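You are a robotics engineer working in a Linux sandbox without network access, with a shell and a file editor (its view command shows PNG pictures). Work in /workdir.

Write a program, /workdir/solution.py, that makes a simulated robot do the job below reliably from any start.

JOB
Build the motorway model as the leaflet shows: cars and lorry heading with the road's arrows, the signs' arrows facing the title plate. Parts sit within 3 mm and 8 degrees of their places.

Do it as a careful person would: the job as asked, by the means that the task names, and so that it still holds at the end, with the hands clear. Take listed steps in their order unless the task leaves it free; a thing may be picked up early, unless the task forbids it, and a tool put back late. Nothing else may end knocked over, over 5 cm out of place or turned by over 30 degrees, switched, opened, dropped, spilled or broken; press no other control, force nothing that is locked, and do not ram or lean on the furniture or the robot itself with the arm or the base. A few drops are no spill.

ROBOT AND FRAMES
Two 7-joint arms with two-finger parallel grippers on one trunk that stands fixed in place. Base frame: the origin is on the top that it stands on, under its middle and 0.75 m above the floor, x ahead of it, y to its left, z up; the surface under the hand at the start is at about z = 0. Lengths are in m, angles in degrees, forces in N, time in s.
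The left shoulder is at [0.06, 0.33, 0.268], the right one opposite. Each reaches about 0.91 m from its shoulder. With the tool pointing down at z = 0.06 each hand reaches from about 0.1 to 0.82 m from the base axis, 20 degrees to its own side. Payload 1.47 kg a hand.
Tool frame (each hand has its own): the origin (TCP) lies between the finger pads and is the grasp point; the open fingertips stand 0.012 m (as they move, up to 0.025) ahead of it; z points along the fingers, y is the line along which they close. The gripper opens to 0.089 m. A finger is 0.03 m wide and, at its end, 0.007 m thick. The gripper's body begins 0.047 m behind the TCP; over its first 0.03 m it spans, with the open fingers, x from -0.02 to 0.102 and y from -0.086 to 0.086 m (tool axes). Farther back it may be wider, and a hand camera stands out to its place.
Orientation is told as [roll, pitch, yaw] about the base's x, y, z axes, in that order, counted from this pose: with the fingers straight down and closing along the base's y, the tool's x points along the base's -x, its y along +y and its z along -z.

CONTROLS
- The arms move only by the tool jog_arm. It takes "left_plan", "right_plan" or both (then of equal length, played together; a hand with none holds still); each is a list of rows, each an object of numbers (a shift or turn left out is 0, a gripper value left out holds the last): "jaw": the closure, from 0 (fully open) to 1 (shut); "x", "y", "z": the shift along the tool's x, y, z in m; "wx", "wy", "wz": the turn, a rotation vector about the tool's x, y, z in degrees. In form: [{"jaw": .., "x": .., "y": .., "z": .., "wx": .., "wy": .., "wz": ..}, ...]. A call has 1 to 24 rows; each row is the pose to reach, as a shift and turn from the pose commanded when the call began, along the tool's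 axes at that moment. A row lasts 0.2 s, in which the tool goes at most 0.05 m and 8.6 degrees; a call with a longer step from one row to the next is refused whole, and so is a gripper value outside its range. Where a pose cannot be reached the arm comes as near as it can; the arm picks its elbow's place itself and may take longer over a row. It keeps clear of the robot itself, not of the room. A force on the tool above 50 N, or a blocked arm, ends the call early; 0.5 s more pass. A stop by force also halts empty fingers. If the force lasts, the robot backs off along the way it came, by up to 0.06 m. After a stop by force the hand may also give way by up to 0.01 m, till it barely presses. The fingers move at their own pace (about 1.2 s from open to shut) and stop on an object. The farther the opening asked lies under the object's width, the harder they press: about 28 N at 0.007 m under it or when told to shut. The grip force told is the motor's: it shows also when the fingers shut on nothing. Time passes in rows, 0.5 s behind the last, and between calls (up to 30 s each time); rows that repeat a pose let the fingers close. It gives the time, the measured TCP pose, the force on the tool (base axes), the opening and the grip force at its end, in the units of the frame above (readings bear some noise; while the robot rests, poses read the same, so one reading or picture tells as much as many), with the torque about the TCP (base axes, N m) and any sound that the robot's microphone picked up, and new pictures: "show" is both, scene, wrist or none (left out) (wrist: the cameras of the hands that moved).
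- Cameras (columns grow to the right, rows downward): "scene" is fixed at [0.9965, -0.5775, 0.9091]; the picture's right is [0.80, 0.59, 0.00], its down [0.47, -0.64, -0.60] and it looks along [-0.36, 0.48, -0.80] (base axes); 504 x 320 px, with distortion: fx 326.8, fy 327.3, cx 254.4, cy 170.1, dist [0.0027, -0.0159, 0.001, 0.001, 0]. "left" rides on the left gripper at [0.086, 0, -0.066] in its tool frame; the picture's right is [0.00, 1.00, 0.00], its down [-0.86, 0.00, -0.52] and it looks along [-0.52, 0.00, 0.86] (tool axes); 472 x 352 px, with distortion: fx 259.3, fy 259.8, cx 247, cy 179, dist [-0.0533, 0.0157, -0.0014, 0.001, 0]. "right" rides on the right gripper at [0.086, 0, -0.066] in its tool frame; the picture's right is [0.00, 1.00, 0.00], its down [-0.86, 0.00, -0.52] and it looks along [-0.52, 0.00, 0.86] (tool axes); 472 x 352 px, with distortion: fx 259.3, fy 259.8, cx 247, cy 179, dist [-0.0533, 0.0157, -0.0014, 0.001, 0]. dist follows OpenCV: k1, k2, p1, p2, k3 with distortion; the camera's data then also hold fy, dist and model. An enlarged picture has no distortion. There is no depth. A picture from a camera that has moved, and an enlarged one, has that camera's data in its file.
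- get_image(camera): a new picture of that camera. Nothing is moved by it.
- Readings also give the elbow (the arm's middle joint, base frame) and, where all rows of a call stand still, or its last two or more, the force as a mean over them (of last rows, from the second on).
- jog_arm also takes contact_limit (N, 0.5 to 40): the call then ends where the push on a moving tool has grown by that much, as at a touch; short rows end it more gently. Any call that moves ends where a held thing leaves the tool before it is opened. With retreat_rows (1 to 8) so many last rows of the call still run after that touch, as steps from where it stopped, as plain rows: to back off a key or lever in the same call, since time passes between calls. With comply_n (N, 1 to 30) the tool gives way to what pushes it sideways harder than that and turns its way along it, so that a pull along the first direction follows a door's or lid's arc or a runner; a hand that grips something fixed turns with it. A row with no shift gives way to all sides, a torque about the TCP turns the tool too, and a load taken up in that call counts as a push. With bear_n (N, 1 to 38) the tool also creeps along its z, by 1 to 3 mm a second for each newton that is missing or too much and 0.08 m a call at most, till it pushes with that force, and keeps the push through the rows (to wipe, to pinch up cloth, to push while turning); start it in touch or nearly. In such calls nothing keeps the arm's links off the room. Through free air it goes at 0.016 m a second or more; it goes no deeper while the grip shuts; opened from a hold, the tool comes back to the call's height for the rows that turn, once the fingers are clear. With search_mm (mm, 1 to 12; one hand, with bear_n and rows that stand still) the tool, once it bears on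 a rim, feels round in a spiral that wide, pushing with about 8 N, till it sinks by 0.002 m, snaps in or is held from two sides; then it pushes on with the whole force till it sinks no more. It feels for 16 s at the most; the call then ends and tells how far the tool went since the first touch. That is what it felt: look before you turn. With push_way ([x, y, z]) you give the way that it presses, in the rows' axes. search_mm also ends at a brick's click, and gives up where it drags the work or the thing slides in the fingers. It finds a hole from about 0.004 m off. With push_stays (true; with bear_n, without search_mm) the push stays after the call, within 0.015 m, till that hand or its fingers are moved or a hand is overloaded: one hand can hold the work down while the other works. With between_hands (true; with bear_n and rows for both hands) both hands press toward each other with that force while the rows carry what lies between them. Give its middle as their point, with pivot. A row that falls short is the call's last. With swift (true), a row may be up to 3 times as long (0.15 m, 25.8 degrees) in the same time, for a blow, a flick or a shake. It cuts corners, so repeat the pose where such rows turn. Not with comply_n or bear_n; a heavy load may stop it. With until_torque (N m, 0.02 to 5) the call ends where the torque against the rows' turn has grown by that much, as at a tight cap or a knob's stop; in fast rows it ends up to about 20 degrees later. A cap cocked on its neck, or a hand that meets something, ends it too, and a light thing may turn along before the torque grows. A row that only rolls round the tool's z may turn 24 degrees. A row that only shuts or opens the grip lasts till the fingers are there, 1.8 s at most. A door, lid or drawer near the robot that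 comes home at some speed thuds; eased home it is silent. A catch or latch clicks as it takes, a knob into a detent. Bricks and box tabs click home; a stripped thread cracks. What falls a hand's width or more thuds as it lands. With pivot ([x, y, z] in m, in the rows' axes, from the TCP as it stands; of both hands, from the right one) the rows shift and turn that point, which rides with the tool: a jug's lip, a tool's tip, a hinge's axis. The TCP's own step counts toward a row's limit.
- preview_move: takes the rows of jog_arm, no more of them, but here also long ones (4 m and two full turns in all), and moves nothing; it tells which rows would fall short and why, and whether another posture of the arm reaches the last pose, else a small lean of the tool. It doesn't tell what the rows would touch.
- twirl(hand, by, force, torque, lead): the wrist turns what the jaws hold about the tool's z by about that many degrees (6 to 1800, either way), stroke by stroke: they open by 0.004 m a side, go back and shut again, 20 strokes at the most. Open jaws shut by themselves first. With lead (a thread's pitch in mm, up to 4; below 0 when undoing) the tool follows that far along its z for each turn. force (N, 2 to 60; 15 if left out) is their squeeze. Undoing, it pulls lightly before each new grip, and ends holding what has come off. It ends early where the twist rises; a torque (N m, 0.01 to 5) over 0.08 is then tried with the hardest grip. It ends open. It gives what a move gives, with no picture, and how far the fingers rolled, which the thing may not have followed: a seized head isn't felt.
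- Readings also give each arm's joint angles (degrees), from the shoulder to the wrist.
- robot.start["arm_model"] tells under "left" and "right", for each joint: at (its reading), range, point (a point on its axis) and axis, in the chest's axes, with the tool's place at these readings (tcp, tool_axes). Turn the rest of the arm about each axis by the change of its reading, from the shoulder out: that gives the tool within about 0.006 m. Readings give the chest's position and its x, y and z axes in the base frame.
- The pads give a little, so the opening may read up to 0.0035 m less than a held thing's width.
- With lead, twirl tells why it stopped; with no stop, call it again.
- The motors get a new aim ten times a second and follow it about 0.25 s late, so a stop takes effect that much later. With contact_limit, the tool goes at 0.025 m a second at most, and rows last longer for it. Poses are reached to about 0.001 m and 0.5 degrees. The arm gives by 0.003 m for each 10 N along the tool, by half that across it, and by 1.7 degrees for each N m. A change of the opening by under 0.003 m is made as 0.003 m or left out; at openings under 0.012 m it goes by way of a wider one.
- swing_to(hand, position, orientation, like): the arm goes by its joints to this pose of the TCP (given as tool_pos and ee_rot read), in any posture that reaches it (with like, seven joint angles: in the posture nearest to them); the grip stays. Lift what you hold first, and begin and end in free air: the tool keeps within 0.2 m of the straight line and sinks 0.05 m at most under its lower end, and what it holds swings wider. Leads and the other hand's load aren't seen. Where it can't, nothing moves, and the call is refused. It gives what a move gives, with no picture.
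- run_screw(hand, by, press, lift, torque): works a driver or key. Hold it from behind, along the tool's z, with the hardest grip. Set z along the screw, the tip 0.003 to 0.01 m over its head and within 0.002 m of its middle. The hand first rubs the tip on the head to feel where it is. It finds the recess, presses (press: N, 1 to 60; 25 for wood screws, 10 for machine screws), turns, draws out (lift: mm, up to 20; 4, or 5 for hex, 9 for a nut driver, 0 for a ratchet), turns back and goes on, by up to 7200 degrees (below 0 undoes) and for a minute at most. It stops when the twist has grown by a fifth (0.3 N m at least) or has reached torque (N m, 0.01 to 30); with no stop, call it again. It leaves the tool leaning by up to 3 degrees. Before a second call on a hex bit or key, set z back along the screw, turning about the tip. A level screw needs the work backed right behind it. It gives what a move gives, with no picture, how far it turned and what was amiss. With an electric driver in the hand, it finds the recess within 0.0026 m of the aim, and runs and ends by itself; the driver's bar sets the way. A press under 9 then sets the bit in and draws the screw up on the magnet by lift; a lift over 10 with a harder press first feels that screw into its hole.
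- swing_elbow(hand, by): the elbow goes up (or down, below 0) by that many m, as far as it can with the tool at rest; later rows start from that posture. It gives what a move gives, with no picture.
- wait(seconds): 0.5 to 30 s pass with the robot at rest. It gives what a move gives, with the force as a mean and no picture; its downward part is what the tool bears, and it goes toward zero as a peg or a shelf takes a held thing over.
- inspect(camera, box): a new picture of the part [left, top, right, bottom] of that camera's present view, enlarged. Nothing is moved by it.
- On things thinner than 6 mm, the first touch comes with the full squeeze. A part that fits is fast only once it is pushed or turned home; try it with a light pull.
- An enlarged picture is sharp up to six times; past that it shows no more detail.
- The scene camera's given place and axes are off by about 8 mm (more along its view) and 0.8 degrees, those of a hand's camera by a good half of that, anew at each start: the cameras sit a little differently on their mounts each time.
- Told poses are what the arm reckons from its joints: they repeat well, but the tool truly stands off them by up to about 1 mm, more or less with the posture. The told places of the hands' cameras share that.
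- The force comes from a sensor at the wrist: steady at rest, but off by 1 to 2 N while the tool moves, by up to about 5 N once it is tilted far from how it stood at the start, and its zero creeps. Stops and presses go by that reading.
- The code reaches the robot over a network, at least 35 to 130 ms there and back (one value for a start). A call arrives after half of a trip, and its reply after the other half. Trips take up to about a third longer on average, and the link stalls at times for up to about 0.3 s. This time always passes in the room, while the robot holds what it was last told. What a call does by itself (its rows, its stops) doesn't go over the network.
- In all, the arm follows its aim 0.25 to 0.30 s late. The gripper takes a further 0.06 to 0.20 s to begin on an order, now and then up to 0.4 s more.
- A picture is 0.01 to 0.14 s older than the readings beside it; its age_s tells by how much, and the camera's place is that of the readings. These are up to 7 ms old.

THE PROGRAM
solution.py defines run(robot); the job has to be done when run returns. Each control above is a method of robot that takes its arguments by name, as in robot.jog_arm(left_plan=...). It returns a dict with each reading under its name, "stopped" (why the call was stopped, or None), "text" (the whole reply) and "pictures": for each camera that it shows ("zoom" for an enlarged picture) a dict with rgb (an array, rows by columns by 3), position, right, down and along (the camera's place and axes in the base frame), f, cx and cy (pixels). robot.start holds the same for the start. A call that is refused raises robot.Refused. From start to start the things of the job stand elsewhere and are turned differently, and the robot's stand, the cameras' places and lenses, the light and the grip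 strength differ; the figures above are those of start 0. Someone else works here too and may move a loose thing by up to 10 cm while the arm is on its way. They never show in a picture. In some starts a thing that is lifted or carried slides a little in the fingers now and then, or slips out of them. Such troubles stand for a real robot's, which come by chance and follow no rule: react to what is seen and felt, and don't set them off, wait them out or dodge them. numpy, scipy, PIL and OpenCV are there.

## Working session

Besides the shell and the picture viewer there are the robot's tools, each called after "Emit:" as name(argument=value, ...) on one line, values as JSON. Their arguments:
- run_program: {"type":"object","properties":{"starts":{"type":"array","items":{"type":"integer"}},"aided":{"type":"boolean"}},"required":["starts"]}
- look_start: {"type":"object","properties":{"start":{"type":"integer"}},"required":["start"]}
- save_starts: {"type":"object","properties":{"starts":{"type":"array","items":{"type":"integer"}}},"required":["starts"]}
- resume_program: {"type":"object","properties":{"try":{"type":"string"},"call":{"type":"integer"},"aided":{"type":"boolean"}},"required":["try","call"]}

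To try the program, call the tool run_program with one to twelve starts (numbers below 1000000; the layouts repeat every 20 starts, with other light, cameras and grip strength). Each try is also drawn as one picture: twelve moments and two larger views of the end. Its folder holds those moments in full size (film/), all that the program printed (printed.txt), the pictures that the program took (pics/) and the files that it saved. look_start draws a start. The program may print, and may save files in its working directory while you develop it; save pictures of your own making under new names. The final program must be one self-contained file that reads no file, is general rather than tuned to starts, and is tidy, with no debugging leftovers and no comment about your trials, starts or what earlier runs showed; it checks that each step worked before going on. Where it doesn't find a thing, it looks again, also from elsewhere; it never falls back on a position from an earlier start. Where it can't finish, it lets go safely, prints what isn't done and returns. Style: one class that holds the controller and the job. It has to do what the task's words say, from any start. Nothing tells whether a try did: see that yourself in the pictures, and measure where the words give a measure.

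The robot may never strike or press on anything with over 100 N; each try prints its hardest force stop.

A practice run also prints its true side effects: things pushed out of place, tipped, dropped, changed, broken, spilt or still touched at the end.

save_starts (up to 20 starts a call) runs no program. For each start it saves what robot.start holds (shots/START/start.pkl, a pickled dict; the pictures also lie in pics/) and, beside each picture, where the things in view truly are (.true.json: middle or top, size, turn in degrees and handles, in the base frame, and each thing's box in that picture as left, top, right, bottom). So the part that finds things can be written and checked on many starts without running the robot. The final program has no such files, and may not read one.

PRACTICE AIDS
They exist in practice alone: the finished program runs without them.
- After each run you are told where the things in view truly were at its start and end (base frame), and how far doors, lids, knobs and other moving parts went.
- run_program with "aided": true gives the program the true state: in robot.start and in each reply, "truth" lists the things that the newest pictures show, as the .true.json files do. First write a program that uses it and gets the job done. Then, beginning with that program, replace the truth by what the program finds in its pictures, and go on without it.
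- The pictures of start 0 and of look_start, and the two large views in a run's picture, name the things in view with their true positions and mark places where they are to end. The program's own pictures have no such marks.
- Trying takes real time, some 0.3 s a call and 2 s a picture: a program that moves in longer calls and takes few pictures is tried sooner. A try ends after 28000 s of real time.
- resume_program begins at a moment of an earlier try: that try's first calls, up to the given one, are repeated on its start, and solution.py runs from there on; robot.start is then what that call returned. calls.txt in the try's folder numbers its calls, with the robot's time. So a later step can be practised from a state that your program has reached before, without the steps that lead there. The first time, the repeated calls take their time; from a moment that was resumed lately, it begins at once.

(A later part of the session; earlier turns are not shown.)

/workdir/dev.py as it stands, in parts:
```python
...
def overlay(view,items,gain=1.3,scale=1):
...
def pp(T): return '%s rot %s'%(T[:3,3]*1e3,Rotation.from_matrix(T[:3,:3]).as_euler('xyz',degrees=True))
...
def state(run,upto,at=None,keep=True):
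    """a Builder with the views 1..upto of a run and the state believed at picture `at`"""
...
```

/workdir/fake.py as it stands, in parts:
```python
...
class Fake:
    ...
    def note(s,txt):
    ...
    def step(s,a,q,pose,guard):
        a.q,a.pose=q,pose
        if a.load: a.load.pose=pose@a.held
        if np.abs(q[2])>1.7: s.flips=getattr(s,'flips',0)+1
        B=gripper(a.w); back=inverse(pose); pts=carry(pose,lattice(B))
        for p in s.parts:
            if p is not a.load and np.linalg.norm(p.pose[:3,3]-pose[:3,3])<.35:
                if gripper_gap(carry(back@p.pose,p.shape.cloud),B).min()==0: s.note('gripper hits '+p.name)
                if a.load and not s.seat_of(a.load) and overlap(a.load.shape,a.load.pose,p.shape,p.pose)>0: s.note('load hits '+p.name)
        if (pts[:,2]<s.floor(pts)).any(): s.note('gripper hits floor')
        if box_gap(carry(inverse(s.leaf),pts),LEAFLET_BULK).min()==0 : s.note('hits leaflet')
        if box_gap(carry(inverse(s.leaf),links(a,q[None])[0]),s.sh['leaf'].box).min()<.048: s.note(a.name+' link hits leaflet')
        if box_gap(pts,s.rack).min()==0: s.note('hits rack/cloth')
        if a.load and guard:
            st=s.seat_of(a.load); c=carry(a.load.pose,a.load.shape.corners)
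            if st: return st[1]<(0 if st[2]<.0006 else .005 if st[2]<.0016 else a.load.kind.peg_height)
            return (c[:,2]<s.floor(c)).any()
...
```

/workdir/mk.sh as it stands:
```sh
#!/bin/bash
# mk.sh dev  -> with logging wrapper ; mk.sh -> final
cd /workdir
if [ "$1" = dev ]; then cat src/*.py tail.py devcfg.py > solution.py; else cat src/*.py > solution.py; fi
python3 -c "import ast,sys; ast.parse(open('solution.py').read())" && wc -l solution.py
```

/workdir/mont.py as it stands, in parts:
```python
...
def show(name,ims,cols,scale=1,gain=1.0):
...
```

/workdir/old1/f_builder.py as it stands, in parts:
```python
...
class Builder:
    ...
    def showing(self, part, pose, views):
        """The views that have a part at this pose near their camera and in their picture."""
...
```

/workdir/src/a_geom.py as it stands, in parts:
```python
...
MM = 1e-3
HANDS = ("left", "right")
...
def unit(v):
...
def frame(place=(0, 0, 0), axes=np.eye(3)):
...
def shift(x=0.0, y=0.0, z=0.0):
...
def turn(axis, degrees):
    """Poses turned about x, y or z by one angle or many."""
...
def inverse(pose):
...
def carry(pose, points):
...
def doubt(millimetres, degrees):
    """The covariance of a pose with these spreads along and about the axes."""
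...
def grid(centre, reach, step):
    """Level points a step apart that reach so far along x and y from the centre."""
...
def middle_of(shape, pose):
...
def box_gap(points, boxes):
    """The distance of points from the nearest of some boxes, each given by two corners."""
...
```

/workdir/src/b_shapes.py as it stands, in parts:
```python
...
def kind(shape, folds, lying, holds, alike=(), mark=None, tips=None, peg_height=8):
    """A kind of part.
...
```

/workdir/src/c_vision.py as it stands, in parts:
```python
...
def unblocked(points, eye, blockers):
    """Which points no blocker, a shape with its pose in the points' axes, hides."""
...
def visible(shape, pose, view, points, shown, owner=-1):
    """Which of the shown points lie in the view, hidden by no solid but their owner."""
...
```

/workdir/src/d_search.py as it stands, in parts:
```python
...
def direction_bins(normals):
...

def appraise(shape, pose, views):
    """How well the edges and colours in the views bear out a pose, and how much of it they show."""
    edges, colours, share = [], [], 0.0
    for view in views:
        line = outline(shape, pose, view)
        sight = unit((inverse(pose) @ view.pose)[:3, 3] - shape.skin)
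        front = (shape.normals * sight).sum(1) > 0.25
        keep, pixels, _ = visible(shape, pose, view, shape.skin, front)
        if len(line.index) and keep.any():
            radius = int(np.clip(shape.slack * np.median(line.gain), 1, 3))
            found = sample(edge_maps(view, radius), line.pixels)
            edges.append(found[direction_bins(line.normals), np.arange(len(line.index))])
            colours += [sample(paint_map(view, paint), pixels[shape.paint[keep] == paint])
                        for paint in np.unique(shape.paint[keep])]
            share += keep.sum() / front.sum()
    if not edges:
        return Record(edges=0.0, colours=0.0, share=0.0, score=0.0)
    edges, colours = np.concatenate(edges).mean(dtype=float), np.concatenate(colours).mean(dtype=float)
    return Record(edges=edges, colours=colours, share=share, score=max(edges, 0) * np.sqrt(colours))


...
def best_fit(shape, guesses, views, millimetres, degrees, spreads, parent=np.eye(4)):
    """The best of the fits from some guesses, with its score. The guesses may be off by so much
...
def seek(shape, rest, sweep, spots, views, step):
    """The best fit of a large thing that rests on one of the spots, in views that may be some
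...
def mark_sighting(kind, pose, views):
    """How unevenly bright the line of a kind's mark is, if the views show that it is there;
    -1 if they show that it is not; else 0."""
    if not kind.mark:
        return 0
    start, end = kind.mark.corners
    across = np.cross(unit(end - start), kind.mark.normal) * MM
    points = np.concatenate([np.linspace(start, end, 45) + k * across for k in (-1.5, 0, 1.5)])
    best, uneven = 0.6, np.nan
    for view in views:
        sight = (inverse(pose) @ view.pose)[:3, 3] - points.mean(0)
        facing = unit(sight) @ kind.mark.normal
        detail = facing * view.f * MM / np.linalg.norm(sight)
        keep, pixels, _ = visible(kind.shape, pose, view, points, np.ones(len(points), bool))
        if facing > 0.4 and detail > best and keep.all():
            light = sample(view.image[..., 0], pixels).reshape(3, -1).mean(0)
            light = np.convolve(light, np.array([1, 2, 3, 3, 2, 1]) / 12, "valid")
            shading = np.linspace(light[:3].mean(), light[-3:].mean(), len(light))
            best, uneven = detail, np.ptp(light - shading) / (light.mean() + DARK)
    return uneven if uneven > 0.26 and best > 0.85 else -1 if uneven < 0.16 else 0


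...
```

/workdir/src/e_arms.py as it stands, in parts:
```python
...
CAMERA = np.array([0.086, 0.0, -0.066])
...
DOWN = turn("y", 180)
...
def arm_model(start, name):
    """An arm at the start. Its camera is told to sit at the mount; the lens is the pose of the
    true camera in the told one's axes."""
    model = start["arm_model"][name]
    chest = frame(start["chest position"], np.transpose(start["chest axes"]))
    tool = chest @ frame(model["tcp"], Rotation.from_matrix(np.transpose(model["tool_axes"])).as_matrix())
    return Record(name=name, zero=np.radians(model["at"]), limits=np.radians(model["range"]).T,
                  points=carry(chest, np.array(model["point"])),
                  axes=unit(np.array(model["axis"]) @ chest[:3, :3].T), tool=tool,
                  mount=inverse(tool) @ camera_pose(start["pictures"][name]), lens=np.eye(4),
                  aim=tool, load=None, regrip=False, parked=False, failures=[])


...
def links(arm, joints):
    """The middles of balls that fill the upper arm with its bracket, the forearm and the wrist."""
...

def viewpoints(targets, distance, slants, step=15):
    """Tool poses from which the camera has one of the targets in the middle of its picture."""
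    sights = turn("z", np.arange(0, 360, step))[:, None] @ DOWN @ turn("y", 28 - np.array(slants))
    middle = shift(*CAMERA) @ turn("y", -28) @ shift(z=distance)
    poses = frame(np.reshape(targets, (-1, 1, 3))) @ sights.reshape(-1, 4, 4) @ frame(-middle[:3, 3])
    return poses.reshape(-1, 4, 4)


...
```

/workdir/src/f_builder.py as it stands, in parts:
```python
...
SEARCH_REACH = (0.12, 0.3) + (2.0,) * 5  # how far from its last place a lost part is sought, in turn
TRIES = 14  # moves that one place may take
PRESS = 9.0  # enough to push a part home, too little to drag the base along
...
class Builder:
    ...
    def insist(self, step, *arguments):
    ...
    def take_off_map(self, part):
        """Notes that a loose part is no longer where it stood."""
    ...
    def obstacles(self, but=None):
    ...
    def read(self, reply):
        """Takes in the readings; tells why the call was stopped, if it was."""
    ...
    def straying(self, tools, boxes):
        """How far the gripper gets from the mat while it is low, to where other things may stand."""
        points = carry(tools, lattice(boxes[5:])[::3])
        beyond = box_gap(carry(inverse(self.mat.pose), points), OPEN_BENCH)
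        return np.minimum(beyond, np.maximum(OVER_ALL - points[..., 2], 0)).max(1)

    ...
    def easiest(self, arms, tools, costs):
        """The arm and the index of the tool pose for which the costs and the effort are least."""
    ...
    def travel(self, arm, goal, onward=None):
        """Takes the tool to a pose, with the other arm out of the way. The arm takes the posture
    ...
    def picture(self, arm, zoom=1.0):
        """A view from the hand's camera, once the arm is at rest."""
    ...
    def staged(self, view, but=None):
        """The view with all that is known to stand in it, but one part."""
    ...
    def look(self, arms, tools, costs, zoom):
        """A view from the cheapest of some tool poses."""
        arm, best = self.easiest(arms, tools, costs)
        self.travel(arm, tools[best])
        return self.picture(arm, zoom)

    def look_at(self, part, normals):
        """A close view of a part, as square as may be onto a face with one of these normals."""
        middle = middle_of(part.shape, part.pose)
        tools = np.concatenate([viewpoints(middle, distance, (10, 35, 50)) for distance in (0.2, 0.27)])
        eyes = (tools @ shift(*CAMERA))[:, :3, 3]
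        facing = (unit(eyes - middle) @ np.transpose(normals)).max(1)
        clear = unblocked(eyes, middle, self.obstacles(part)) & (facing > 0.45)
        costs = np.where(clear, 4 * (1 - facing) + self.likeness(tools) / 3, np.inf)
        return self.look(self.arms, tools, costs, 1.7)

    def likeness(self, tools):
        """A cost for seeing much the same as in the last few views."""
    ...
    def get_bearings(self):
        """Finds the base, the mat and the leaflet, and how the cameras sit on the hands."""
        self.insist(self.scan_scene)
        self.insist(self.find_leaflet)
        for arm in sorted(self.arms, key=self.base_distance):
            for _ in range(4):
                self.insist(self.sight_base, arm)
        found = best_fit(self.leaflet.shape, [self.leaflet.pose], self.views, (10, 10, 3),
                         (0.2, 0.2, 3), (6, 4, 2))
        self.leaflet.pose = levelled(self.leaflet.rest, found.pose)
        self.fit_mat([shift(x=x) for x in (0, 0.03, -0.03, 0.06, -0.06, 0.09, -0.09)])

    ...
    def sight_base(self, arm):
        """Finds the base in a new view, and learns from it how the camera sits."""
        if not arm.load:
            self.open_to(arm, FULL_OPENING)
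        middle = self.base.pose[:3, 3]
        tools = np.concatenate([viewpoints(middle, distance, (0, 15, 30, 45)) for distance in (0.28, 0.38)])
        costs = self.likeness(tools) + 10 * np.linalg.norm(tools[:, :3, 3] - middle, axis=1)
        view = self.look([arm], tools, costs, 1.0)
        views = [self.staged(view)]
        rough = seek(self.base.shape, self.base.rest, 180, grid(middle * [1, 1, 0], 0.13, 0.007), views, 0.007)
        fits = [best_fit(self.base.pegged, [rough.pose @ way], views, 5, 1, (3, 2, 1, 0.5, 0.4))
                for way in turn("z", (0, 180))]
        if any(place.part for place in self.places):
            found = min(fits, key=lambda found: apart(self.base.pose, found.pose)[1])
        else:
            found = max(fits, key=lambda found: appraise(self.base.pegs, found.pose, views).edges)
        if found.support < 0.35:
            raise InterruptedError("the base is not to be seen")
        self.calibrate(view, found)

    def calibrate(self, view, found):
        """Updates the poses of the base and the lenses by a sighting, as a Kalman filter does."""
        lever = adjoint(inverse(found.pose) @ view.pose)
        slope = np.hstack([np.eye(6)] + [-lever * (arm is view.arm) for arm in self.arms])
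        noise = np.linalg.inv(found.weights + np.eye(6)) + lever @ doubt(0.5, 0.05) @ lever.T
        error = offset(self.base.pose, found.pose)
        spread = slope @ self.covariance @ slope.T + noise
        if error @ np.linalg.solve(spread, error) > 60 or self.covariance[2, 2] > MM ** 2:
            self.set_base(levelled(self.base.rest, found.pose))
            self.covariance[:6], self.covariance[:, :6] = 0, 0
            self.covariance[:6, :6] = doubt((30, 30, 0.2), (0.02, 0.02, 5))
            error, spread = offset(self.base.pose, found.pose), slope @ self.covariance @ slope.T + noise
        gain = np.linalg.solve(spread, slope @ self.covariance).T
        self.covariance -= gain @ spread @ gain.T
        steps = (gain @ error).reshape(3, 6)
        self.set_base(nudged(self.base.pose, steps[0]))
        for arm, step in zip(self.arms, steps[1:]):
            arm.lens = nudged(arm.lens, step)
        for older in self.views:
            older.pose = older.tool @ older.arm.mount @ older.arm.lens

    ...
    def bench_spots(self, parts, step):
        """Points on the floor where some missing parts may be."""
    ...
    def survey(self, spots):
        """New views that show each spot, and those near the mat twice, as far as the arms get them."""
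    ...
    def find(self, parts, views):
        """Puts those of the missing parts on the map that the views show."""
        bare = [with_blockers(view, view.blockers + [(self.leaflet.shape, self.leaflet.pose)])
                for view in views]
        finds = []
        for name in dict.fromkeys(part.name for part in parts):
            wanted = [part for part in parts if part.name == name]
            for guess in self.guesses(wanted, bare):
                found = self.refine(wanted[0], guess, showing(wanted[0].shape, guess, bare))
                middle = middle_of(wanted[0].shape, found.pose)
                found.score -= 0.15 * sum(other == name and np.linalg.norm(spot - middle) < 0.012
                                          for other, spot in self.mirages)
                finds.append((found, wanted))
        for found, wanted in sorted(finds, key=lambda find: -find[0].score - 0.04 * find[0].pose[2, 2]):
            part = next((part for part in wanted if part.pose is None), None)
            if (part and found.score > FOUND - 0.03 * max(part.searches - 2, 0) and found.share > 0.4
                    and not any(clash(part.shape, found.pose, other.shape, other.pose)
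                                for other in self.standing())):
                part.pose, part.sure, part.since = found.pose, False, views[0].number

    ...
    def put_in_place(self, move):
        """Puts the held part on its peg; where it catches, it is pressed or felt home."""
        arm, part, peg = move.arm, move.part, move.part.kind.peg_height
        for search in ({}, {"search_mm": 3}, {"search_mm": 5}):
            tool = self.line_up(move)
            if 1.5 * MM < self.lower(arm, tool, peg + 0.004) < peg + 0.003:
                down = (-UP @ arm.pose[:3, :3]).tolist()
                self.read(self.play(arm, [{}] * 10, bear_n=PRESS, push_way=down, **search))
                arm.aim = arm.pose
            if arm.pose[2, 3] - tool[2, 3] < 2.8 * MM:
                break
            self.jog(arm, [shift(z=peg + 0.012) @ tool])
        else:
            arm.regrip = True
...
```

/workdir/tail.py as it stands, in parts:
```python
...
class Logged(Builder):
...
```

```bash
cd /workdir && python3 - <<'E'
p='src/f_builder.py'; s=open(p).read()
def rep(a,b,n=1):
    global s
    assert s.count(a)==n,(a,s.count(a)); s=s.replace(a,b)
rep("""        tools = np.concatenate([viewpoints(middle, distance, (10, 35, 50)) for distance in (0.2, 0.27)])
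        eyes = (tools @ shift(*CAMERA))[:, :3, 3]
        facing = (unit(eyes - middle) @ np.transpose(normals)).max(1)
        clear = unblocked(eyes, middle, self.obstacles(part)) & (facing > 0.45)
        costs = np.where(clear, 4 * (1 - facing) + self.likeness(tools) / 3, np.inf)
        return self.look(self.arms, tools, costs, 1.7)
""","""        tools = viewpoints(middle, (0.2, 0.27, 0.34, 0.41), (10, 35, 50))
        sights = (tools @ shift(*CAMERA))[:, :3, 3] - middle
        facing, distances = (unit(sights) @ np.transpose(normals)).max(1), np.linalg.norm(sights, axis=1)
        clear = unblocked(middle + sights, middle, self.obstacles(part)) & (facing > 0.45)
        costs = np.where(clear, 4 * (1 - facing) + 5 * distances + self.likeness(tools) / 3, np.inf)
        return self.look(self.arms, tools, costs, np.maximum(distances / 0.15, 1.7))
""")
rep('''        """A view from the cheapest of some tool poses."""
        arm, best = self.easiest(arms, tools, costs)
        self.travel(arm, tools[best])
        return self.picture(arm, zoom)''','''        """A view from the cheapest of some tool poses; each may have a zoom of its own."""
        arm, best = self.easiest(arms, tools, costs)
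        self.travel(arm, tools[best])
        return self.picture(arm, np.broadcast_to(zoom, len(tools))[best])''')
rep("""            for _ in range(4):
                self.insist(self.sight_base, arm)
""","""            for _ in range(4 * SIGHTINGS):
                if arm.sightings < SIGHTINGS:
                    self.insist(self.sight_base, arm)
""")
rep("""TRIES = 14  #""","""SIGHTINGS = 4  # sightings of the base that have to agree to tell how a camera sits
TRIES = 14  #""")
rep("""np.concatenate([viewpoints(middle, distance, (0, 15, 30, 45)) for distance in (0.28, 0.38)])""","""viewpoints(middle, (0.28, 0.38), (0, 15, 30, 45))""")
rep("""        fits = [best_fit(self.base.pegged, [rough.pose @ way], views, 5, 1, (3, 2, 1, 0.5, 0.4))
                for way in turn("z", (0, 180))]
""","""        along_road = rough.pose @ frame(grid(0, (0, 0.026), 0.005))
        fits = [best_fit(self.base.pegged, along_road @ way, views, 5, 1, (3, 2, 1, 0.5, 0.4))
                for way in turn("z", (0, 180))]
""")
rep("if found.support < 0.35:","if found.support < 0.6:")
rep('''        """Updates the poses of the base and the lenses by a sighting, as a Kalman filter does."""
''','''        """Updates the poses of the base and the lenses by a sighting, as a Kalman filter does. One
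        that disagrees puts the base in doubt, and also a lens that is not yet well known."""
''')
rep("""            self.covariance[:6, :6] = doubt((30, 30, 0.2), (0.02, 0.02, 5))
""","""            self.covariance[:6, :6] = doubt((30, 30, 0.2), (0.02, 0.02, 5))
            if view.arm.sightings < SIGHTINGS:
                own = 6 + 6 * HANDS.index(view.arm.name)
                self.covariance[own:own + 6, own:own + 6] += doubt(6, 0.6)
                view.arm.sightings = 0
""")
rep("""        gain = np.linalg.solve(spread, slope @ self.covariance).T
""","""        view.arm.sightings += 1
        gain = np.linalg.solve(spread, slope @ self.covariance).T
""")
rep("""        for search in ({}, {"search_mm": 3}, {"search_mm": 5}):
""","""        for search in ({}, {"search_mm": 3}, {"search_mm": 5}) if part.stagings else ({}, {}):
""")
rep('''        """Puts the held part on its peg; where it catches, it is pressed or felt home."""''',
'''        """Puts the held part on its peg and presses it home. As feeling round for the peg may drag
        the base, that is kept for a part that has been gripped anew."""''')
rep("""                middle = middle_of(wanted[0].shape, found.pose)
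""","""                middle = middle_of(wanted[0].shape, found.pose)
                if found.score > 0.2:
                    own = appraise(wanted[0].shape, found.pose, showing(wanted[0].shape, guess, bare),
                                   [(self.base.pegged, self.base.pose), (self.mat.shape, self.mat.pose)])
                    found.score = min(found.score, own.score + 0.04)
""")
open(p,'w').write(s)
p='src/e_arms.py'; s=open(p).read()
rep("aim=tool, load=None, regrip=False,","sightings=0, aim=tool, load=None, regrip=False,")
rep('''def viewpoints(targets, distance, slants, step=15):
    """Tool poses from which the camera has one of the targets in the middle of its picture."""
    sights = turn("z", np.arange(0, 360, step))[:, None] @ DOWN @ turn("y", 28 - np.array(slants))
    middle = shift(*CAMERA) @ turn("y", -28) @ shift(z=distance)
    poses = frame(np.reshape(targets, (-1, 1, 3))) @ sights.reshape(-1, 4, 4) @ frame(-middle[:3, 3])
    return poses.reshape(-1, 4, 4)
''','''def viewpoints(targets, distances, slants, step=15):
    """Tool poses from which the camera has one of the targets in the middle of its picture."""
    sights = turn("z", np.arange(0, 360, step))[:, None] @ DOWN @ turn("y", 28 - np.array(slants))
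    middles = CAMERA + np.outer(distances, turn("y", -28)[:3, 2])
    poses = frame(np.reshape(targets, (-1, 1, 1, 3))) @ sights.reshape(-1, 1, 4, 4) @ frame(-middles)
    return poses.reshape(-1, 4, 4)
''')
open(p,'w').write(s)
p='src/d_search.py'; s=open(p).read()
rep('''def appraise(shape, pose, views):
    """How well the edges and colours in the views bear out a pose, and how much of it they show."""
''','''def unexplained(line, view, background):
    """Which edge samples do not run along an edge of the shapes behind them."""
    free = np.ones(len(line.index), bool)
    for other in (outline(shape, pose, view) for shape, pose in background):
        between = line.pixels[:, None] - other.pixels
        free &= ~((np.abs((between * other.normals).sum(-1)) < 2.5)
                  & (np.linalg.norm(between, axis=-1) < 4 * MM * other.gain + 1)
                  & (np.abs(line.normals @ other.normals.T) > 0.95)).any(1)
    return free


def appraise(shape, pose, views, background=()):
    """How well the edges and colours in the views bear out a pose, and how much of it they show.
    Edges that the background explains do not count."""
''')
rep("""        if len(line.index) and keep.any():
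            radius""","""        free = np.flatnonzero(unexplained(line, view, background))
        if len(free) and keep.any():
            radius""")
rep("""            edges.append(found[direction_bins(line.normals), np.arange(len(line.index))])
""","""            edges.append(found[direction_bins(line.normals[free]), free])
""")
rep("""        keep, pixels, _ = visible(kind.shape, pose, view, points, np.ones(len(points), bool))
        if facing > 0.4 and detail > best and keep.all():
""","""        if facing < 0.4 or detail < best:
            continue
        found = best_fit(kind.shape, [pose], [view], 1, 0.5, (1.5, 0.8, 0.5))
        keep, pixels, _ = visible(kind.shape, found.pose, view, points, np.ones(len(points), bool))
        if found.score > 0.33 and keep.all():
""")
open(p,'w').write(s)
p='fake.py'; s=open(p).read()
rep("""s.note(a.name+' link hits leaflet')""","""g=box_gap(carry(inverse(s.leaf),links(a,q[None])[0]),s.sh['leaf'].box); s.note(a.name+' link hits leaflet ball %d gap %.0f'%(g.argmin(),g.min()*200//1*5))""")
rep("""s.note('hits rack/cloth')""","""s.note('hits rack/cloth %s'%pts[box_gap(pts,s.rack).argmin()].round(2))""")
open(p,'w').write(s)
E
cat > t1.py <<'E'
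from fake import *
import dev
exec(open('/workdir/tail.py').read().split('#--run')[0],dev.__dict__)
for k in map(int,sys.argv[1].split(',')):
    r=Fake(k); b=dev.Logged(r); print('layout',k,np.degrees(b.arms[1].joints).round()); t=time.time(); b.get_bearings(); b.survey(b.bench_spots(b.parts,.03)); print(time.time()-t,r.npic)
E
(OMP_NUM_THREADS=1 python3 t1.py 15,2 > o1.txt 2>&1 & OMP_NUM_THREADS=1 python3 t1.py 18,16 > o2.txt 2>&1; wait); cat o1.txt o2.txt | cut -c1-120
```

```text
layout 15 [-59. -15. -12. 126.  -3.  68. 111.]
   !! right link hits leaflet ball 3 gap 45
 leaf 0.69 (339.6 -303.4 2.0 | 60.0 0.0 89.1) mat (539.3 -310.9 6.0 | 0.0 0.0 -0.1)
 cal right sup 0.90 (505.6 -296.6 22.0 | 0.0 0.0 90.1) (0.0 1.0 -1.0 | -0.5 -0.0 -0.0)
 cal right sup 0.91 (502.1 -300.0 22.0 | 0.0 0.0 90.1) (1.1 -2.1 -4.5 | -0.5 0.0 -0.0)
 cal right sup 0.86 (502.1 -300.0 22.0 | 0.0 0.0 90.1) (1.3 -2.1 -4.6 | -0.5 -0.0 -0.0)
 cal right sup 0.91 (502.0 -300.0 22.0 | 0.0 0.0 90.1) (1.3 -2.1 -4.6 | -0.5 -0.0 -0.0)
 cal left sup 0.84 (502.0 -300.0 22.0 | 0.0 0.0 90.1) (-0.1 1.4 1.1 | -0.3 0.4 0.1)
 cal left sup 0.92 (502.1 -300.0 22.0 | 0.0 0.0 90.0) (-0.3 1.5 1.0 | -0.3 0.5 0.2)
 cal left sup 0.85 (502.1 -300.0 22.0 | 0.0 0.0 90.0) (-0.3 1.5 1.1 | -0.3 0.4 0.2)
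 cal left sup 0.90 (502.1 -300.0 22.0 | 0.0 0.0 90.0) (-0.3 1.5 1.1 | -0.3 0.5 0.2)
 mat 0.43 (522.0 -299.7 6.0 | 0.0 0.0 -0.0) leaf (340.7 -304.8 2.0 | 60.0 0.0 88.9)
32.14224672317505 21
layout 2 [  64.  -31.  -40.  133.  -20.   73. -145.]
 leaf 0.70 (305.7 39.5 2.0 | 60.0 0.0 92.7) mat (539.4 -8.9 6.0 | 0.0 0.0 0.0)
 cal right sup 0.89 (582.4 -22.4 22.0 | 0.0 0.0 176.4) (-0.0 0.2 -0.3 | 0.3 0.0 0.0)
 cal right sup 0.89 (578.9 -25.0 22.0 | -0.0 0.0 175.9) (-1.9 -3.2 -1.6 | 0.3 -0.2 0.5)
 cal right sup 0.92 (579.0 -25.0 22.0 | 0.0 0.0 175.9) (-1.9 -3.2 -1.5 | 0.3 -0.1 0.5)
 cal right sup 0.89 (579.0 -25.1 22.0 | -0.0 0.0 176.0) (-2.1 -3.1 -1.6 | 0.3 -0.1 0.4)
 cal left sup 0.91 (579.0 -25.1 22.0 | -0.0 0.0 176.0) (-0.6 2.4 -3.0 | -0.2 0.1 0.6)
 cal left sup 0.91 (579.0 -25.0 22.0 | 0.0 0.0 176.0) (-0.3 2.6 -3.1 | -0.1 0.0 0.5)
 cal left sup 0.90 (579.0 -25.0 22.0 | 0.0 -0.0 175.9) (-0.1 2.7 -3.2 | -0.1 -0.0 0.5)
 cal left sup 0.89 (579.0 -25.0 22.0 | 0.0 0.0 176.0) (-0.1 2.7 -3.2 | -0.1 -0.0 0.5)
 mat 0.41 (522.0 0.2 6.0 | 0.0 0.0 -0.0) leaf (305.2 38.3 2.0 | 60.0 0.0 92.2)
   !! hits rack/cloth [ 0.25 -0.59  0.27]
   !! hits rack/cloth [ 0.22 -0.59  0.28]
   !! hits rack/cloth [ 0.19 -0.58  0.27]
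   !! hits rack/cloth [ 0.16 -0.57  0.27]
   !! hits rack/cloth [ 0.18 -0.57  0.27]
   !! hits rack/cloth [ 0.2  -0.56  0.27]
   !! hits rack/cloth [ 0.21 -0.56  0.27]
   !! hits rack/cloth [ 0.23 -0.55  0.27]
   !! hits rack/cloth [ 0.24 -0.56  0.27]
32.178704023361206 23
layout 18 [-32. -20.   4. 131.   2.  69. 152.]
 leaf 0.66 (329.0 -386.4 2.0 | 60.0 0.0 92.7) mat (541.3 -309.7 6.0 | 0.0 0.0 0.1)
 cal right sup 0.90 (501.6 -298.4 22.0 | 0.0 0.0 89.4) (0.0 -1.2 0.9 | -0.4 -0.0 -0.0)
 cal right sup 0.91 (502.1 -299.9 22.0 | 0.0 0.0 89.4) (-1.1 -1.8 0.2 | -0.4 -0.0 0.0)
 cal right sup 0.88 (502.1 -300.0 22.0 | 0.0 0.0 90.1) (-3.6 -1.6 0.3 | -0.3 0.5 -0.4)
 cal right sup 0.91 (502.0 -300.0 22.0 | 0.0 0.0 90.1) (-3.6 -1.6 0.2 | -0.3 0.5 -0.4)
 cal left sup 0.84 (502.0 -300.0 22.0 | 0.0 0.0 90.1) (-1.5 -2.1 -6.6 | -0.0 -0.4 -0.3)
 cal left sup 0.91 (502.0 -300.0 22.0 | 0.0 0.0 90.0) (-1.5 -1.6 -6.5 | 0.1 -0.4 -0.2)
 cal left sup 0.85 (502.0 -300.0 22.0 | 0.0 0.0 90.1) (-1.5 -1.4 -6.5 | 0.1 -0.4 -0.2)
 cal left sup 0.90 (502.0 -300.0 22.0 | 0.0 0.0 90.0) (-1.6 -1.7 -6.5 | 0.1 -0.3 -0.2)
 mat 0.46 (522.1 -299.4 6.0 | 0.0 0.0 0.0) leaf (328.9 -385.7 2.0 | 60.0 0.0 93.3)
   !! hits rack/cloth [ 0.25 -0.85  0.27]
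32.86154651641846 22
layout 16 [  66.  -24.  -40.  130.  -16.   69. -146.]
 leaf 0.67 (297.0 14.1 2.0 | 60.0 0.0 87.3) mat (538.9 -12.7 6.0 | 0.0 0.0 -0.1)
 cal right sup 0.89 (501.2 -0.1 22.0 | 0.0 0.0 89.6) (-0.1 -0.2 0.5 | -0.0 0.1 0.0)
 cal right sup 0.87 (502.0 -0.0 22.0 | -0.0 -0.0 90.0) (-0.5 0.6 1.0 | -0.1 0.3 -0.4)
 cal right sup 0.91 (502.0 -0.0 22.0 | -0.0 -0.0 90.0) (-0.5 0.5 0.9 | -0.1 0.3 -0.3)
 cal right sup 0.84 (502.0 -0.0 22.0 | -0.0 -0.0 90.0) (-0.6 0.6 1.0 | -0.1 0.3 -0.4)
 cal left sup 0.84 (502.0 -0.0 22.0 | -0.0 -0.0 90.0) (1.0 -1.1 -5.2 | 0.2 -0.5 0.1)
 cal left sup 0.90 (502.0 -0.0 22.0 | 0.0 -0.0 90.0) (1.0 -0.8 -5.2 | 0.2 -0.4 0.1)
 cal left sup 0.91 (502.0 0.0 22.0 | 0.0 -0.0 90.0) (0.9 -0.8 -5.3 | 0.2 -0.4 0.1)
 cal left sup 0.85 (502.0 0.0 22.0 | 0.0 -0.0 90.0) (0.8 -0.8 -5.3 | 0.2 -0.4 0.1)
 mat 0.45 (521.9 -1.2 6.0 | 0.0 0.0 -0.0) leaf (303.6 16.5 2.0 | 60.0 0.0 87.1)
32.553858041763306 24
```

```bash
cd /workdir && sed -i 's/points = carry(tools, lattice(boxes\[5:\])\[::3\])/points = carry(tools, lattice(boxes)[::3])/' src/f_builder.py && cat > t1.py <<'E'
from dev import *
run='010_start28'
b=state(run,5,at=5); v=b.views[-1]; views=[b.staged(v)]; middle=b.base.pose[:3,3]; t=time.time()
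rough=seek(b.base.shape,b.base.rest,180,grid(middle*[1,1,0],.13,.007),views,.007); print(pp(rough.pose),rough.score,time.time()-t)
along=rough.pose@frame(grid(0,(0,.026),.005))
for way in turn('z',(0,180)):
    f=best_fit(b.base.pegged,along@way,views,5,1,(3,2,1,.5,.4)); print(pp(f.pose),f.support,f.score,appraise(b.base.pegs,f.pose,views).edges,time.time()-t)
ims=[]
for n in (50,51,52,53,63,65):
    b=state(run,n,at=n); v=b.views[-1]
    p=[q for q in b.parts if q.name=='hedge' and q.pose is not None and np.linalg.norm(q.pose[:2,3]-[.407,-.309])>.02 and np.linalg.norm(q.pose[:2,3]-[.503,-.311])>.02][0]
    print(n,pp(p.pose)); b.take_off_map(p); t=time.time(); b.find([p],[v]); print('  ->',None if p.pose is None else (pp(p.pose),appraise(p.shape,p.pose,[v]).score),time.time()-t)
    ims.append(overlay(v,[] if p.pose is None else [(p.shape,p.pose)],1.4,1))
show('a',ims,3)
E
python3 t1.py
```

```text
[ 489.747 -300.441   22.134] rot [ 0.297 -0.01  89.902] 0.26748699180248153 0.7552669048309326
[ 502.126 -300.528   21.877] rot [-0.043 -0.114 89.936] 0.8283997089281684 0.4410640487174667 0.431388936443076 1.776878833770752
[ 502.124 -300.53    21.881] rot [  0.045   0.108 -90.063] 0.7512059782432764 0.38488338908606357 0.21063764408646526 2.808805465698242
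50 [ 598.977 -314.299   22.   ] rot [ 0.     0.    88.346]
  -> ('[ 596.121 -301.085   22.008] rot [ 0.007  0.013 89.2  ]', np.float64(0.5268055733390663)) 0.8752381801605225
51 [ 596.121 -301.085   22.008] rot [ 0.007  0.013 89.2  ]
  -> ('[ 594.951 -302.466   22.026] rot [ 0.003  0.01  88.607]', np.float64(0.6610666502971949)) 0.9870731830596924
52 [ 594.946 -302.513   22.021] rot [ 0.002  0.01  88.793]
  -> ('[ 595.674 -300.795   22.007] rot [ 0.005 -0.001 89.118]', np.float64(0.45070844838973095)) 0.9789092540740967
53 [ 517.815 -216.507   22.014] rot [-0.005 -0.012 88.46 ]
  -> None 0.9147353172302246
63 [ 606.995 -298.577   22.391] rot [ 0.019  0.085 88.12 ]
  -> ('[ 596.148 -300.582   22.01 ] rot [-0.002 -0.002 88.956]', np.float64(0.47786114387863865)) 0.9425766468048096
65 [ 596.059 -302.427   22.059] rot [ 0.001  0.011 89.258]
  -> ('[ 595.727 -300.825   21.994] rot [-0.004 -0.    89.176]', np.float64(0.48648294433397893)) 1.0142343044281006
```

View /workdir/v/a.png

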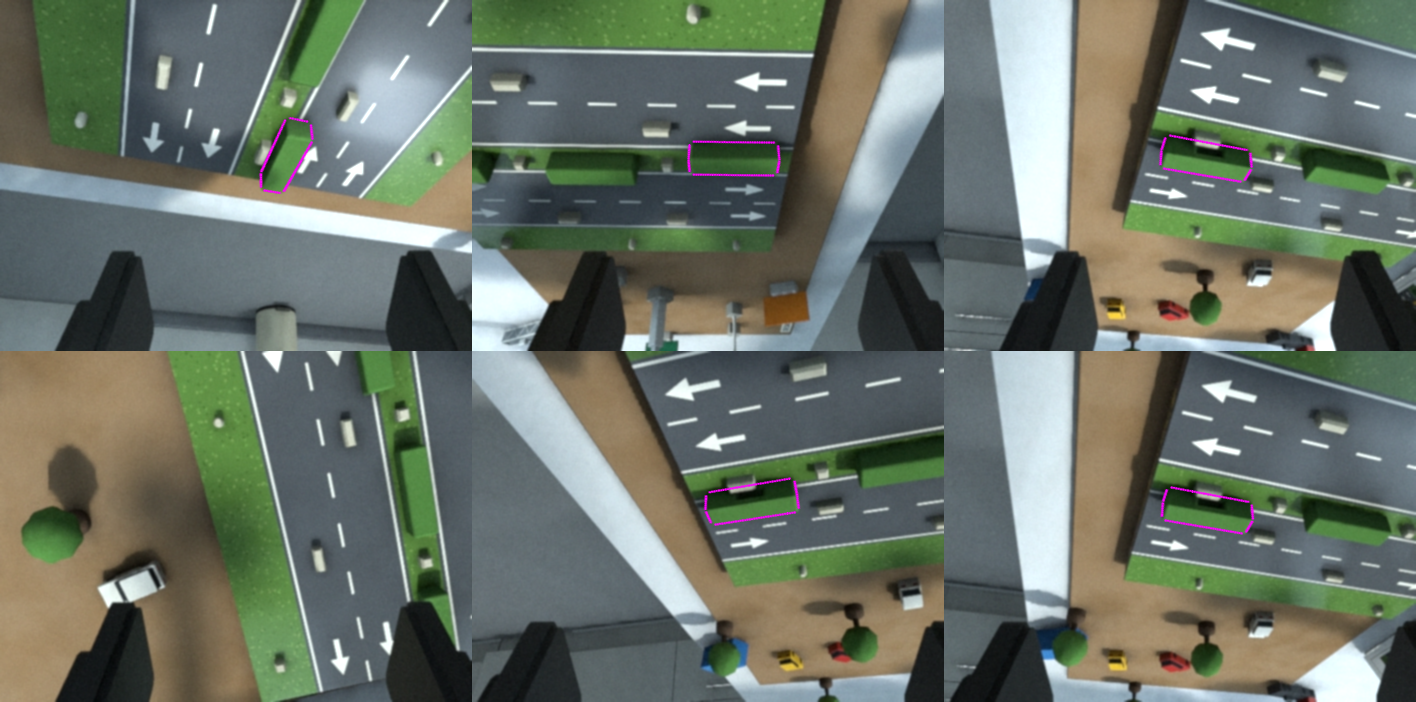

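```bash
cd /workdir; ./mk.sh dev; (OMP_NUM_THREADS=1 nohup nice -n 19 sh -c 'python3 fake.py 16 > fk/16.txt 2>&1; for k in 0 1 5 6 10 15; do python3 fake.py $k 1 1 > fk/t$k.txt 2>&1; done' > /dev/null 2>&1 &) ; sleep 1
```

```text
2144 solution.py
```

Emit:
run_program(starts=[40,44])

```text
start 40: the program ran to its end; ended at 800 s after 498 calls; force stops 0; side effects: none; picture: runs/011_start40/film.png
truly, at the start (base frame, m): model base middle [0.502, 0.0, 0.018], turned 90.0 degrees; model hedge middle [0.304, 0.236, 0.008], turned 168.0 degrees; model hedge middle [0.384, 0.233, 0.014], turned -176.0 degrees; model hedge middle [0.439, 0.329, 0.014], turned -170.0 degrees; white model car middle [0.61, 0.18, 0.014], turned -168.0 degrees; yellow model car middle [0.588, 0.327, 0.014], turned 30.0 degrees; red model car middle [0.705, 0.067, 0.009], turned 14.0 degrees; model lorry middle [0.459, 0.512, 0.018], turned 44.0 degrees; model container middle [0.709, 0.288, 0.012], turned -44.0 degrees; model tree middle [0.514, 0.334, 0.034], turned -160.0 degrees; model tree middle [0.624, 0.242, 0.034], turned 134.0 degrees; model tree middle [0.626, 0.567, 0.015], turned -168.0 degrees; gantry post middle [0.547, -0.51, 0.038], turned -109.0 degrees; model street lamp middle [0.597, -0.315, 0.051], turned 151.0 degrees; gantry post middle [0.54, -0.291, 0.044], turned -70.0 degrees; model street lamp middle [0.597, -0.39, 0.051], turned 169.0 degrees
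truly, at the end (base frame, m): model base middle [0.503, 0.0, 0.018], turned 90.0 degrees; model hedge middle [0.599, -0.001, 0.03], turned 90.0 degrees; model hedge middle [0.407, 0.0, 0.03], turned -90.0 degrees; model hedge middle [0.503, 0.0, 0.03], turned 89.0 degrees; white model car middle [0.468, -0.068, 0.03], turned -90.0 degrees; yellow model car middle [0.553, -0.068, 0.03], turned -91.0 degrees; red model car middle [0.548, 0.033, 0.03], turned 89.0 degrees; model lorry middle [0.473, 0.068, 0.04], turned 90.0 degrees; model container middle [0.488, 0.068, 0.048], turned -90.0 degrees; model tree middle [0.601, -0.11, 0.05], turned -134.0 degrees; model tree middle [0.511, -0.11, 0.05], turned 69.0 degrees; model tree middle [0.573, 0.11, 0.05], turned 111.0 degrees; gantry post middle [0.403, -0.11, 0.06], turned -90.0 degrees; model street lamp middle [0.551, 0.0, 0.067], turned -90.0 degrees; gantry post middle [0.403, 0.11, 0.06], turned 0.0 degrees; model street lamp middle [0.455, 0.0, 0.067], turned -90.0 degrees
52/up1/m0.00 [79, 76, 70, 80]
 recheck p83 0.67 (-0.3 -0.9 0.8 | -3.3 -0.9 -1.2)
  ways 0.55/up1/m-1.00 0.55/up1/m0.00 [79, 83, 76, 70]
 find 1 views 0s: green sign 455,-362,11/2
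 recheck p84 0.46 (-0.1 1.6 0.1 | -3.5 7.8 -179.7)
Setback: the green sign does not lie as it did
-- call 421 real 1897
  ways 0.59/up1/m0.63 0.59/up1/m0.00 [84]
 ident green sign 0 looks (456.6 -363.4 7.5 | -1.7 -1.7 11.3)
t688 p85 plan green sign right cost 0.5 w3 tilt 2>0  0.3s
 recheck p85 0.62 (-1.0 0.8 -1.5 | 1.7 1.7 1.5)
 load w2.7 firm 0.61 slid 0.64 (-0.4 -0.1 0.2 | 0.2 -0.2 -0.0)
 base sup 0.92 (-0.2 0.3 0.5 | -0.0 -0.0 -0.0)
 lowered -0.5 [0.9 0.5]
 let go [ 0.9  0.5 -0.5]
 base sup 0.90 (0.2 0.1 0.6 | 0.0 -0.0 0.1)
 sits green sign True home 0.42 (0.4 -0.6 -0.2 | -0.1 0.0 -0.2) other 0.42 (0.8 -0.9 0.1 | -0.7 -0.8 -0.2)
-- call 438 real 1947
  ways 0.46/up1/m0.00 0.46/up1/m0.44 [63, 62, 84, 75]
 ident orange sign 0 looks (458.2 -178.4 7.8 | -1.6 1.5 59.5)
t714 p88 plan orange sign right cost 0.4 w3 tilt 2>0  0.2s
 recheck p88 0.59 (0.0 0.8 -1.8 | 1.7 -1.5 -1.1)
 load w2.7 firm 0.66 slid 0.72 (0.6 -0.1 -0.2 | 0.2 -0.0 -0.0)
 base sup 0.83 (0.2 0.4 0.5 | -0.0 -0.0 -0.0)
 lowered -0.7 [0.5 0.2]
 let go [ 0.5  0.2 -0.7]
 base sup 0.80 (-0.3 -0.2 0.7 | -0.0 -0.0 0.0)
 sits orange sign True home 0.63 (0.4 -0.2 -0.2 | -0.1 0.0 -0.3) other 0.61 (4.0 -0.2 7.4 | -0.5 -0.3 -0.1)
-- call 455 real 2012
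 ident lamp 0 looks (597.5 -390.0 6.3 | 0.2 0.0 -12.0)
 ident lamp 0 looks (596.6 -315.5 7.0 | 0.4 0.6 150.2)
t739 p91 plan lamp right cost 1.1 w3 tilt 0>0  0.4s
 recheck p91 0.68 (-1.0 0.2 -0.3 | -0.2 -0.0 0.9)
 load w4.0 firm 0.56 slid 0.57 (0.2 -0.2 0.1 | -0.1 -0.1 0.1)
 base sup 0.93 (0.2 -0.2 0.7 | 0.0 -0.0 -0.1)
 lowered -0.7 [ 0.6 -0.1]
 let go [ 0.6 -0.1 -0.7]
 base sup 0.94 (-0.2 -0.5 0.7 | 0.0 0.0 -0.0)
 sits lamp True home 0.60 (0.1 -0.2 -0.0 | -0.0 0.1 -0.3) other 0.60 (-0.0 -0.2 -0.2 | -0.1 0.1 -0.3)
-- call 472 real 2059
t762 p94 plan lamp right cost 0.4 w3 tilt 0>0  0.1s
 recheck p94 0.64 (0.7 -0.7 -1.0 | -0.4 -0.5 0.8)
 load w4.0 firm 0.60 slid 0.61 (-0.3 -0.0 0.2 | -0.1 0.2 0.0)
 base sup 0.92 (0.7 0.6 0.3 | -0.0 -0.0 0.1)
 lowered -0.2 [ 0.2 -0.3]
 let go [ 0.2 -0.3 -0.2]
 base sup 0.92 (-0.2 -0.1 0.3 | -0.0 -0.0 0.0)
 sits lamp True home 0.57 (-0.1 0.2 -0.0 | 0.1 0.0 -0.2) other 0.55 (-2.2 0.2 5.1 | 0.2 -0.2 0.3)
 base sup 0.94 (-0.4 0.2 0.2 | 0.0 0.0 -0.1)
 base sup 0.90 (0.2 -0.5 -0.0 | -0.0 0.0 0.1)
The model is built.
END t 800 real 2139 pictures 99 setbacks 4

start 44: the program ran to its end; ended at 782 s after 497 calls; force stops 0; side effects: none; picture: runs/011_start44/film.png
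truly, at the start (base frame, m): model base middle [0.502, -0.3, 0.018], turned 90.0 degrees; model hedge middle [0.364, 0.058, 0.014], turned -138.0 degrees; model hedge middle [0.285, -0.061, 0.008], turned -150.0 degrees; model hedge middle [0.433, -0.043, 0.014], turned -74.0 degrees; white model car middle [0.67, -0.022, 0.014], turned 77.0 degrees; yellow model car middle [0.669, -0.174, 0.014], turned -124.0 degrees; red model car middle [0.462, 0.122, 0.014], turned -9.0 degrees; model lorry middle [0.388, 0.156, 0.022], turned -117.0 degrees; model container middle [0.505, -0.114, 0.019], turned -12.0 degrees; model tree middle [0.587, -0.023, 0.034], turned -123.0 degrees; model tree middle [0.646, 0.118, 0.034], turned 132.0 degrees; model tree middle [0.541, 0.281, 0.015], turned 169.0 degrees; gantry post middle [0.687, -0.793, 0.009], turned -82.0 degrees; model street lamp middle [0.597, -0.615, 0.051], turned 151.0 degrees; gantry post middle [0.61, -0.729, 0.044], turned 94.0 degrees; model street lamp middle [0.597, -0.69, 0.051], turned 169.0 degrees
truly, at the end (base frame, m): model base middle [0.5, -0.3, 0.018], turned 90.0 degrees; model hedge middle [0.5, -0.3, 0.03], turned -91.0 degrees; model hedge middle [0.596, -0.3, 0.03], turned -90.0 degrees; model hedge middle [0.404, -0.299, 0.03], turned -90.0 degrees; white model car middle [0.465, -0.368, 0.03], turned -90.0 degrees; yellow model car middle [0.55, -0.368, 0.03], turned -90.0 degrees; red model car middle [0.546, -0.266, 0.03], turned 90.0 degrees; model lorry middle [0.471, -0.232, 0.04], turned 90.0 degrees; model container middle [0.485, -0.232, 0.048], turned -90.0 degrees; model tree middle [0.508, -0.41, 0.05], turned 159.0 degrees; model tree middle [0.598, -0.41, 0.05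], turned 97.0 degrees; model tree middle [0.571, -0.19, 0.05], turned 139.0 degrees; gantry post middle [0.4, -0.409, 0.06], turned 89.0 degrees; model street lamp middle [0.548, -0.3, 0.067], turned -90.0 degrees; gantry post middle [0.401, -0.189, 0.06], turned 90.0 degrees; model street lamp middle [0.452, -0.3, 0.067], turned -90.0 degrees
62 (0.2 -0.5 -0.1 | 0.0 0.0 0.3) other 0.60 (3.6 -0.7 7.5 | -0.5 0.4 0.3)
-- call 414 real 1867
  ways 0.44/up1/m-1.00 0.44/up1/m0.78 [75, 79, 73, 81]
 ident green sign 0 looks (501.9 -629.2 6.0 | -0.0 -0.0 -36.7)
t664 p82 plan green sign right cost 0.9 w3 tilt 0>0  0.2s
 recheck p82 0.70 (-0.3 -1.3 -0.0 | -0.1 0.0 -0.2)
 load w2.8 firm 0.59 slid 0.66 (0.1 -0.0 -0.0 | 0.0 -0.1 0.0)
 base sup 0.92 (0.4 0.1 -0.0 | -0.0 -0.0 -0.0)
 lowered 0.2 [0.5 0.2]
 let go [0.5 0.2 0.2]
 base sup 0.92 (-0.4 -0.2 0.4 | -0.0 -0.0 0.0)
 sits green sign True home 0.53 (0.2 0.0 -0.2 | 0.1 0.0 0.2) other 0.60 (0.7 -1.4 0.1 | -1.7 -0.9 0.6)
-- call 431 real 1918
  ways 0.37/up1/m0.00 0.37/up1/m0.00 [60, 59, 63, 84]
 recheck p85 0.66 (-0.4 -0.6 0.2 | -3.3 0.0 -0.1)
  ways 0.45/up1/m-1.00 0.45/up1/m0.00 [85, 60, 59, 63]
 recheck p86 0.52 (0.1 -0.4 -1.0 | 1.3 0.0 0.1)
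  ways 0.53/up1/m-1.00 0.52/up1/m0.48 [86, 85, 60, 59]
 ident orange sign 2 looks (646.3 -470.8 6.8 | -0.5 0.1 114.4)
t699 p87 plan orange sign right cost 0.5 w3 tilt 0>0  0.2s
 recheck p87 0.52 (-0.0 0.4 -0.8 | 0.5 -0.1 0.1)
 load w2.8 firm 0.48 slid 0.49 (0.1 0.1 0.1 | -0.0 0.1 -0.0)
 base sup 0.90 (0.3 -0.1 -0.3 | -0.0 0.1 0.0)
 lowered 0.3 [0.4 0.6]
 let go [0.4 0.6 0.3]
 base sup 0.93 (0.2 0.2 -0.0 | -0.0 0.1 0.0)
 sits orange sign True home 0.54 (0.2 -0.4 0.1 | 0.1 0.0 0.3) other 0.52 (-2.8 -0.9 6.9 | -0.5 -0.1 0.1)
-- call 454 real 2006
 ident lamp 0 looks (597.0 -614.9 6.0 | 0.0 -0.0 151.2)
 ident lamp 0 looks (597.0 -690.1 6.0 | 0.1 -0.1 169.0)
t722 p90 plan lamp right cost 1.4 w3 tilt 0>0  0.5s
 recheck p90 0.74 (-0.7 -0.4 0.0 | -0.1 0.1 -0.1)
 load w4.1 firm 0.56 slid 0.54 (1.1 0.4 -0.1 | 0.3 -0.2 -0.2)
 base sup 0.91 (-0.0 0.0 0.1 | 0.1 0.0 0.0)
 lowered -0.4 [0.3 0.3]
 let go [ 0.3  0.3 -0.4]
 base sup 0.93 (-0.0 -0.3 0.1 | 0.1 -0.0 0.0)
 sits lamp True home 0.58 (0.1 -0.1 -0.0 | 0.2 0.1 -0.1) other 0.55 (0.3 -0.0 0.4 | 0.3 0.3 -0.0)
-- call 471 real 2058
t745 p93 plan lamp right cost 0.7 w3 tilt 0>0  0.1s
 recheck p93 0.72 (0.3 0.2 0.0 | -0.1 -0.1 -0.2)
 load w4.1 firm 0.58 slid 0.58 (-0.3 -0.1 0.1 | -0.1 0.4 0.1)
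 base sup 0.95 (-0.4 0.1 0.1 | -0.0 0.0 -0.0)
 lowered -0.3 [ 0.7 -0.1]
 let go [ 0.7 -0.1 -0.3]
 base sup 0.95 (-0.3 0.1 -0.0 | -0.0 0.0 0.0)
 sits lamp True home 0.64 (0.0 0.2 0.1 | -0.0 -0.0 -0.0) other 0.65 (-0.1 0.2 0.5 | 0.0 -0.2 -0.0)
 base sup 0.93 (-0.1 -0.9 -0.1 | 0.0 0.1 -0.1)
 base sup 0.94 (0.3 0.3 0.4 | 0.0 -0.0 0.0)
The model is built.
END t 782 real 2153 pictures 98 setbacks 4
```

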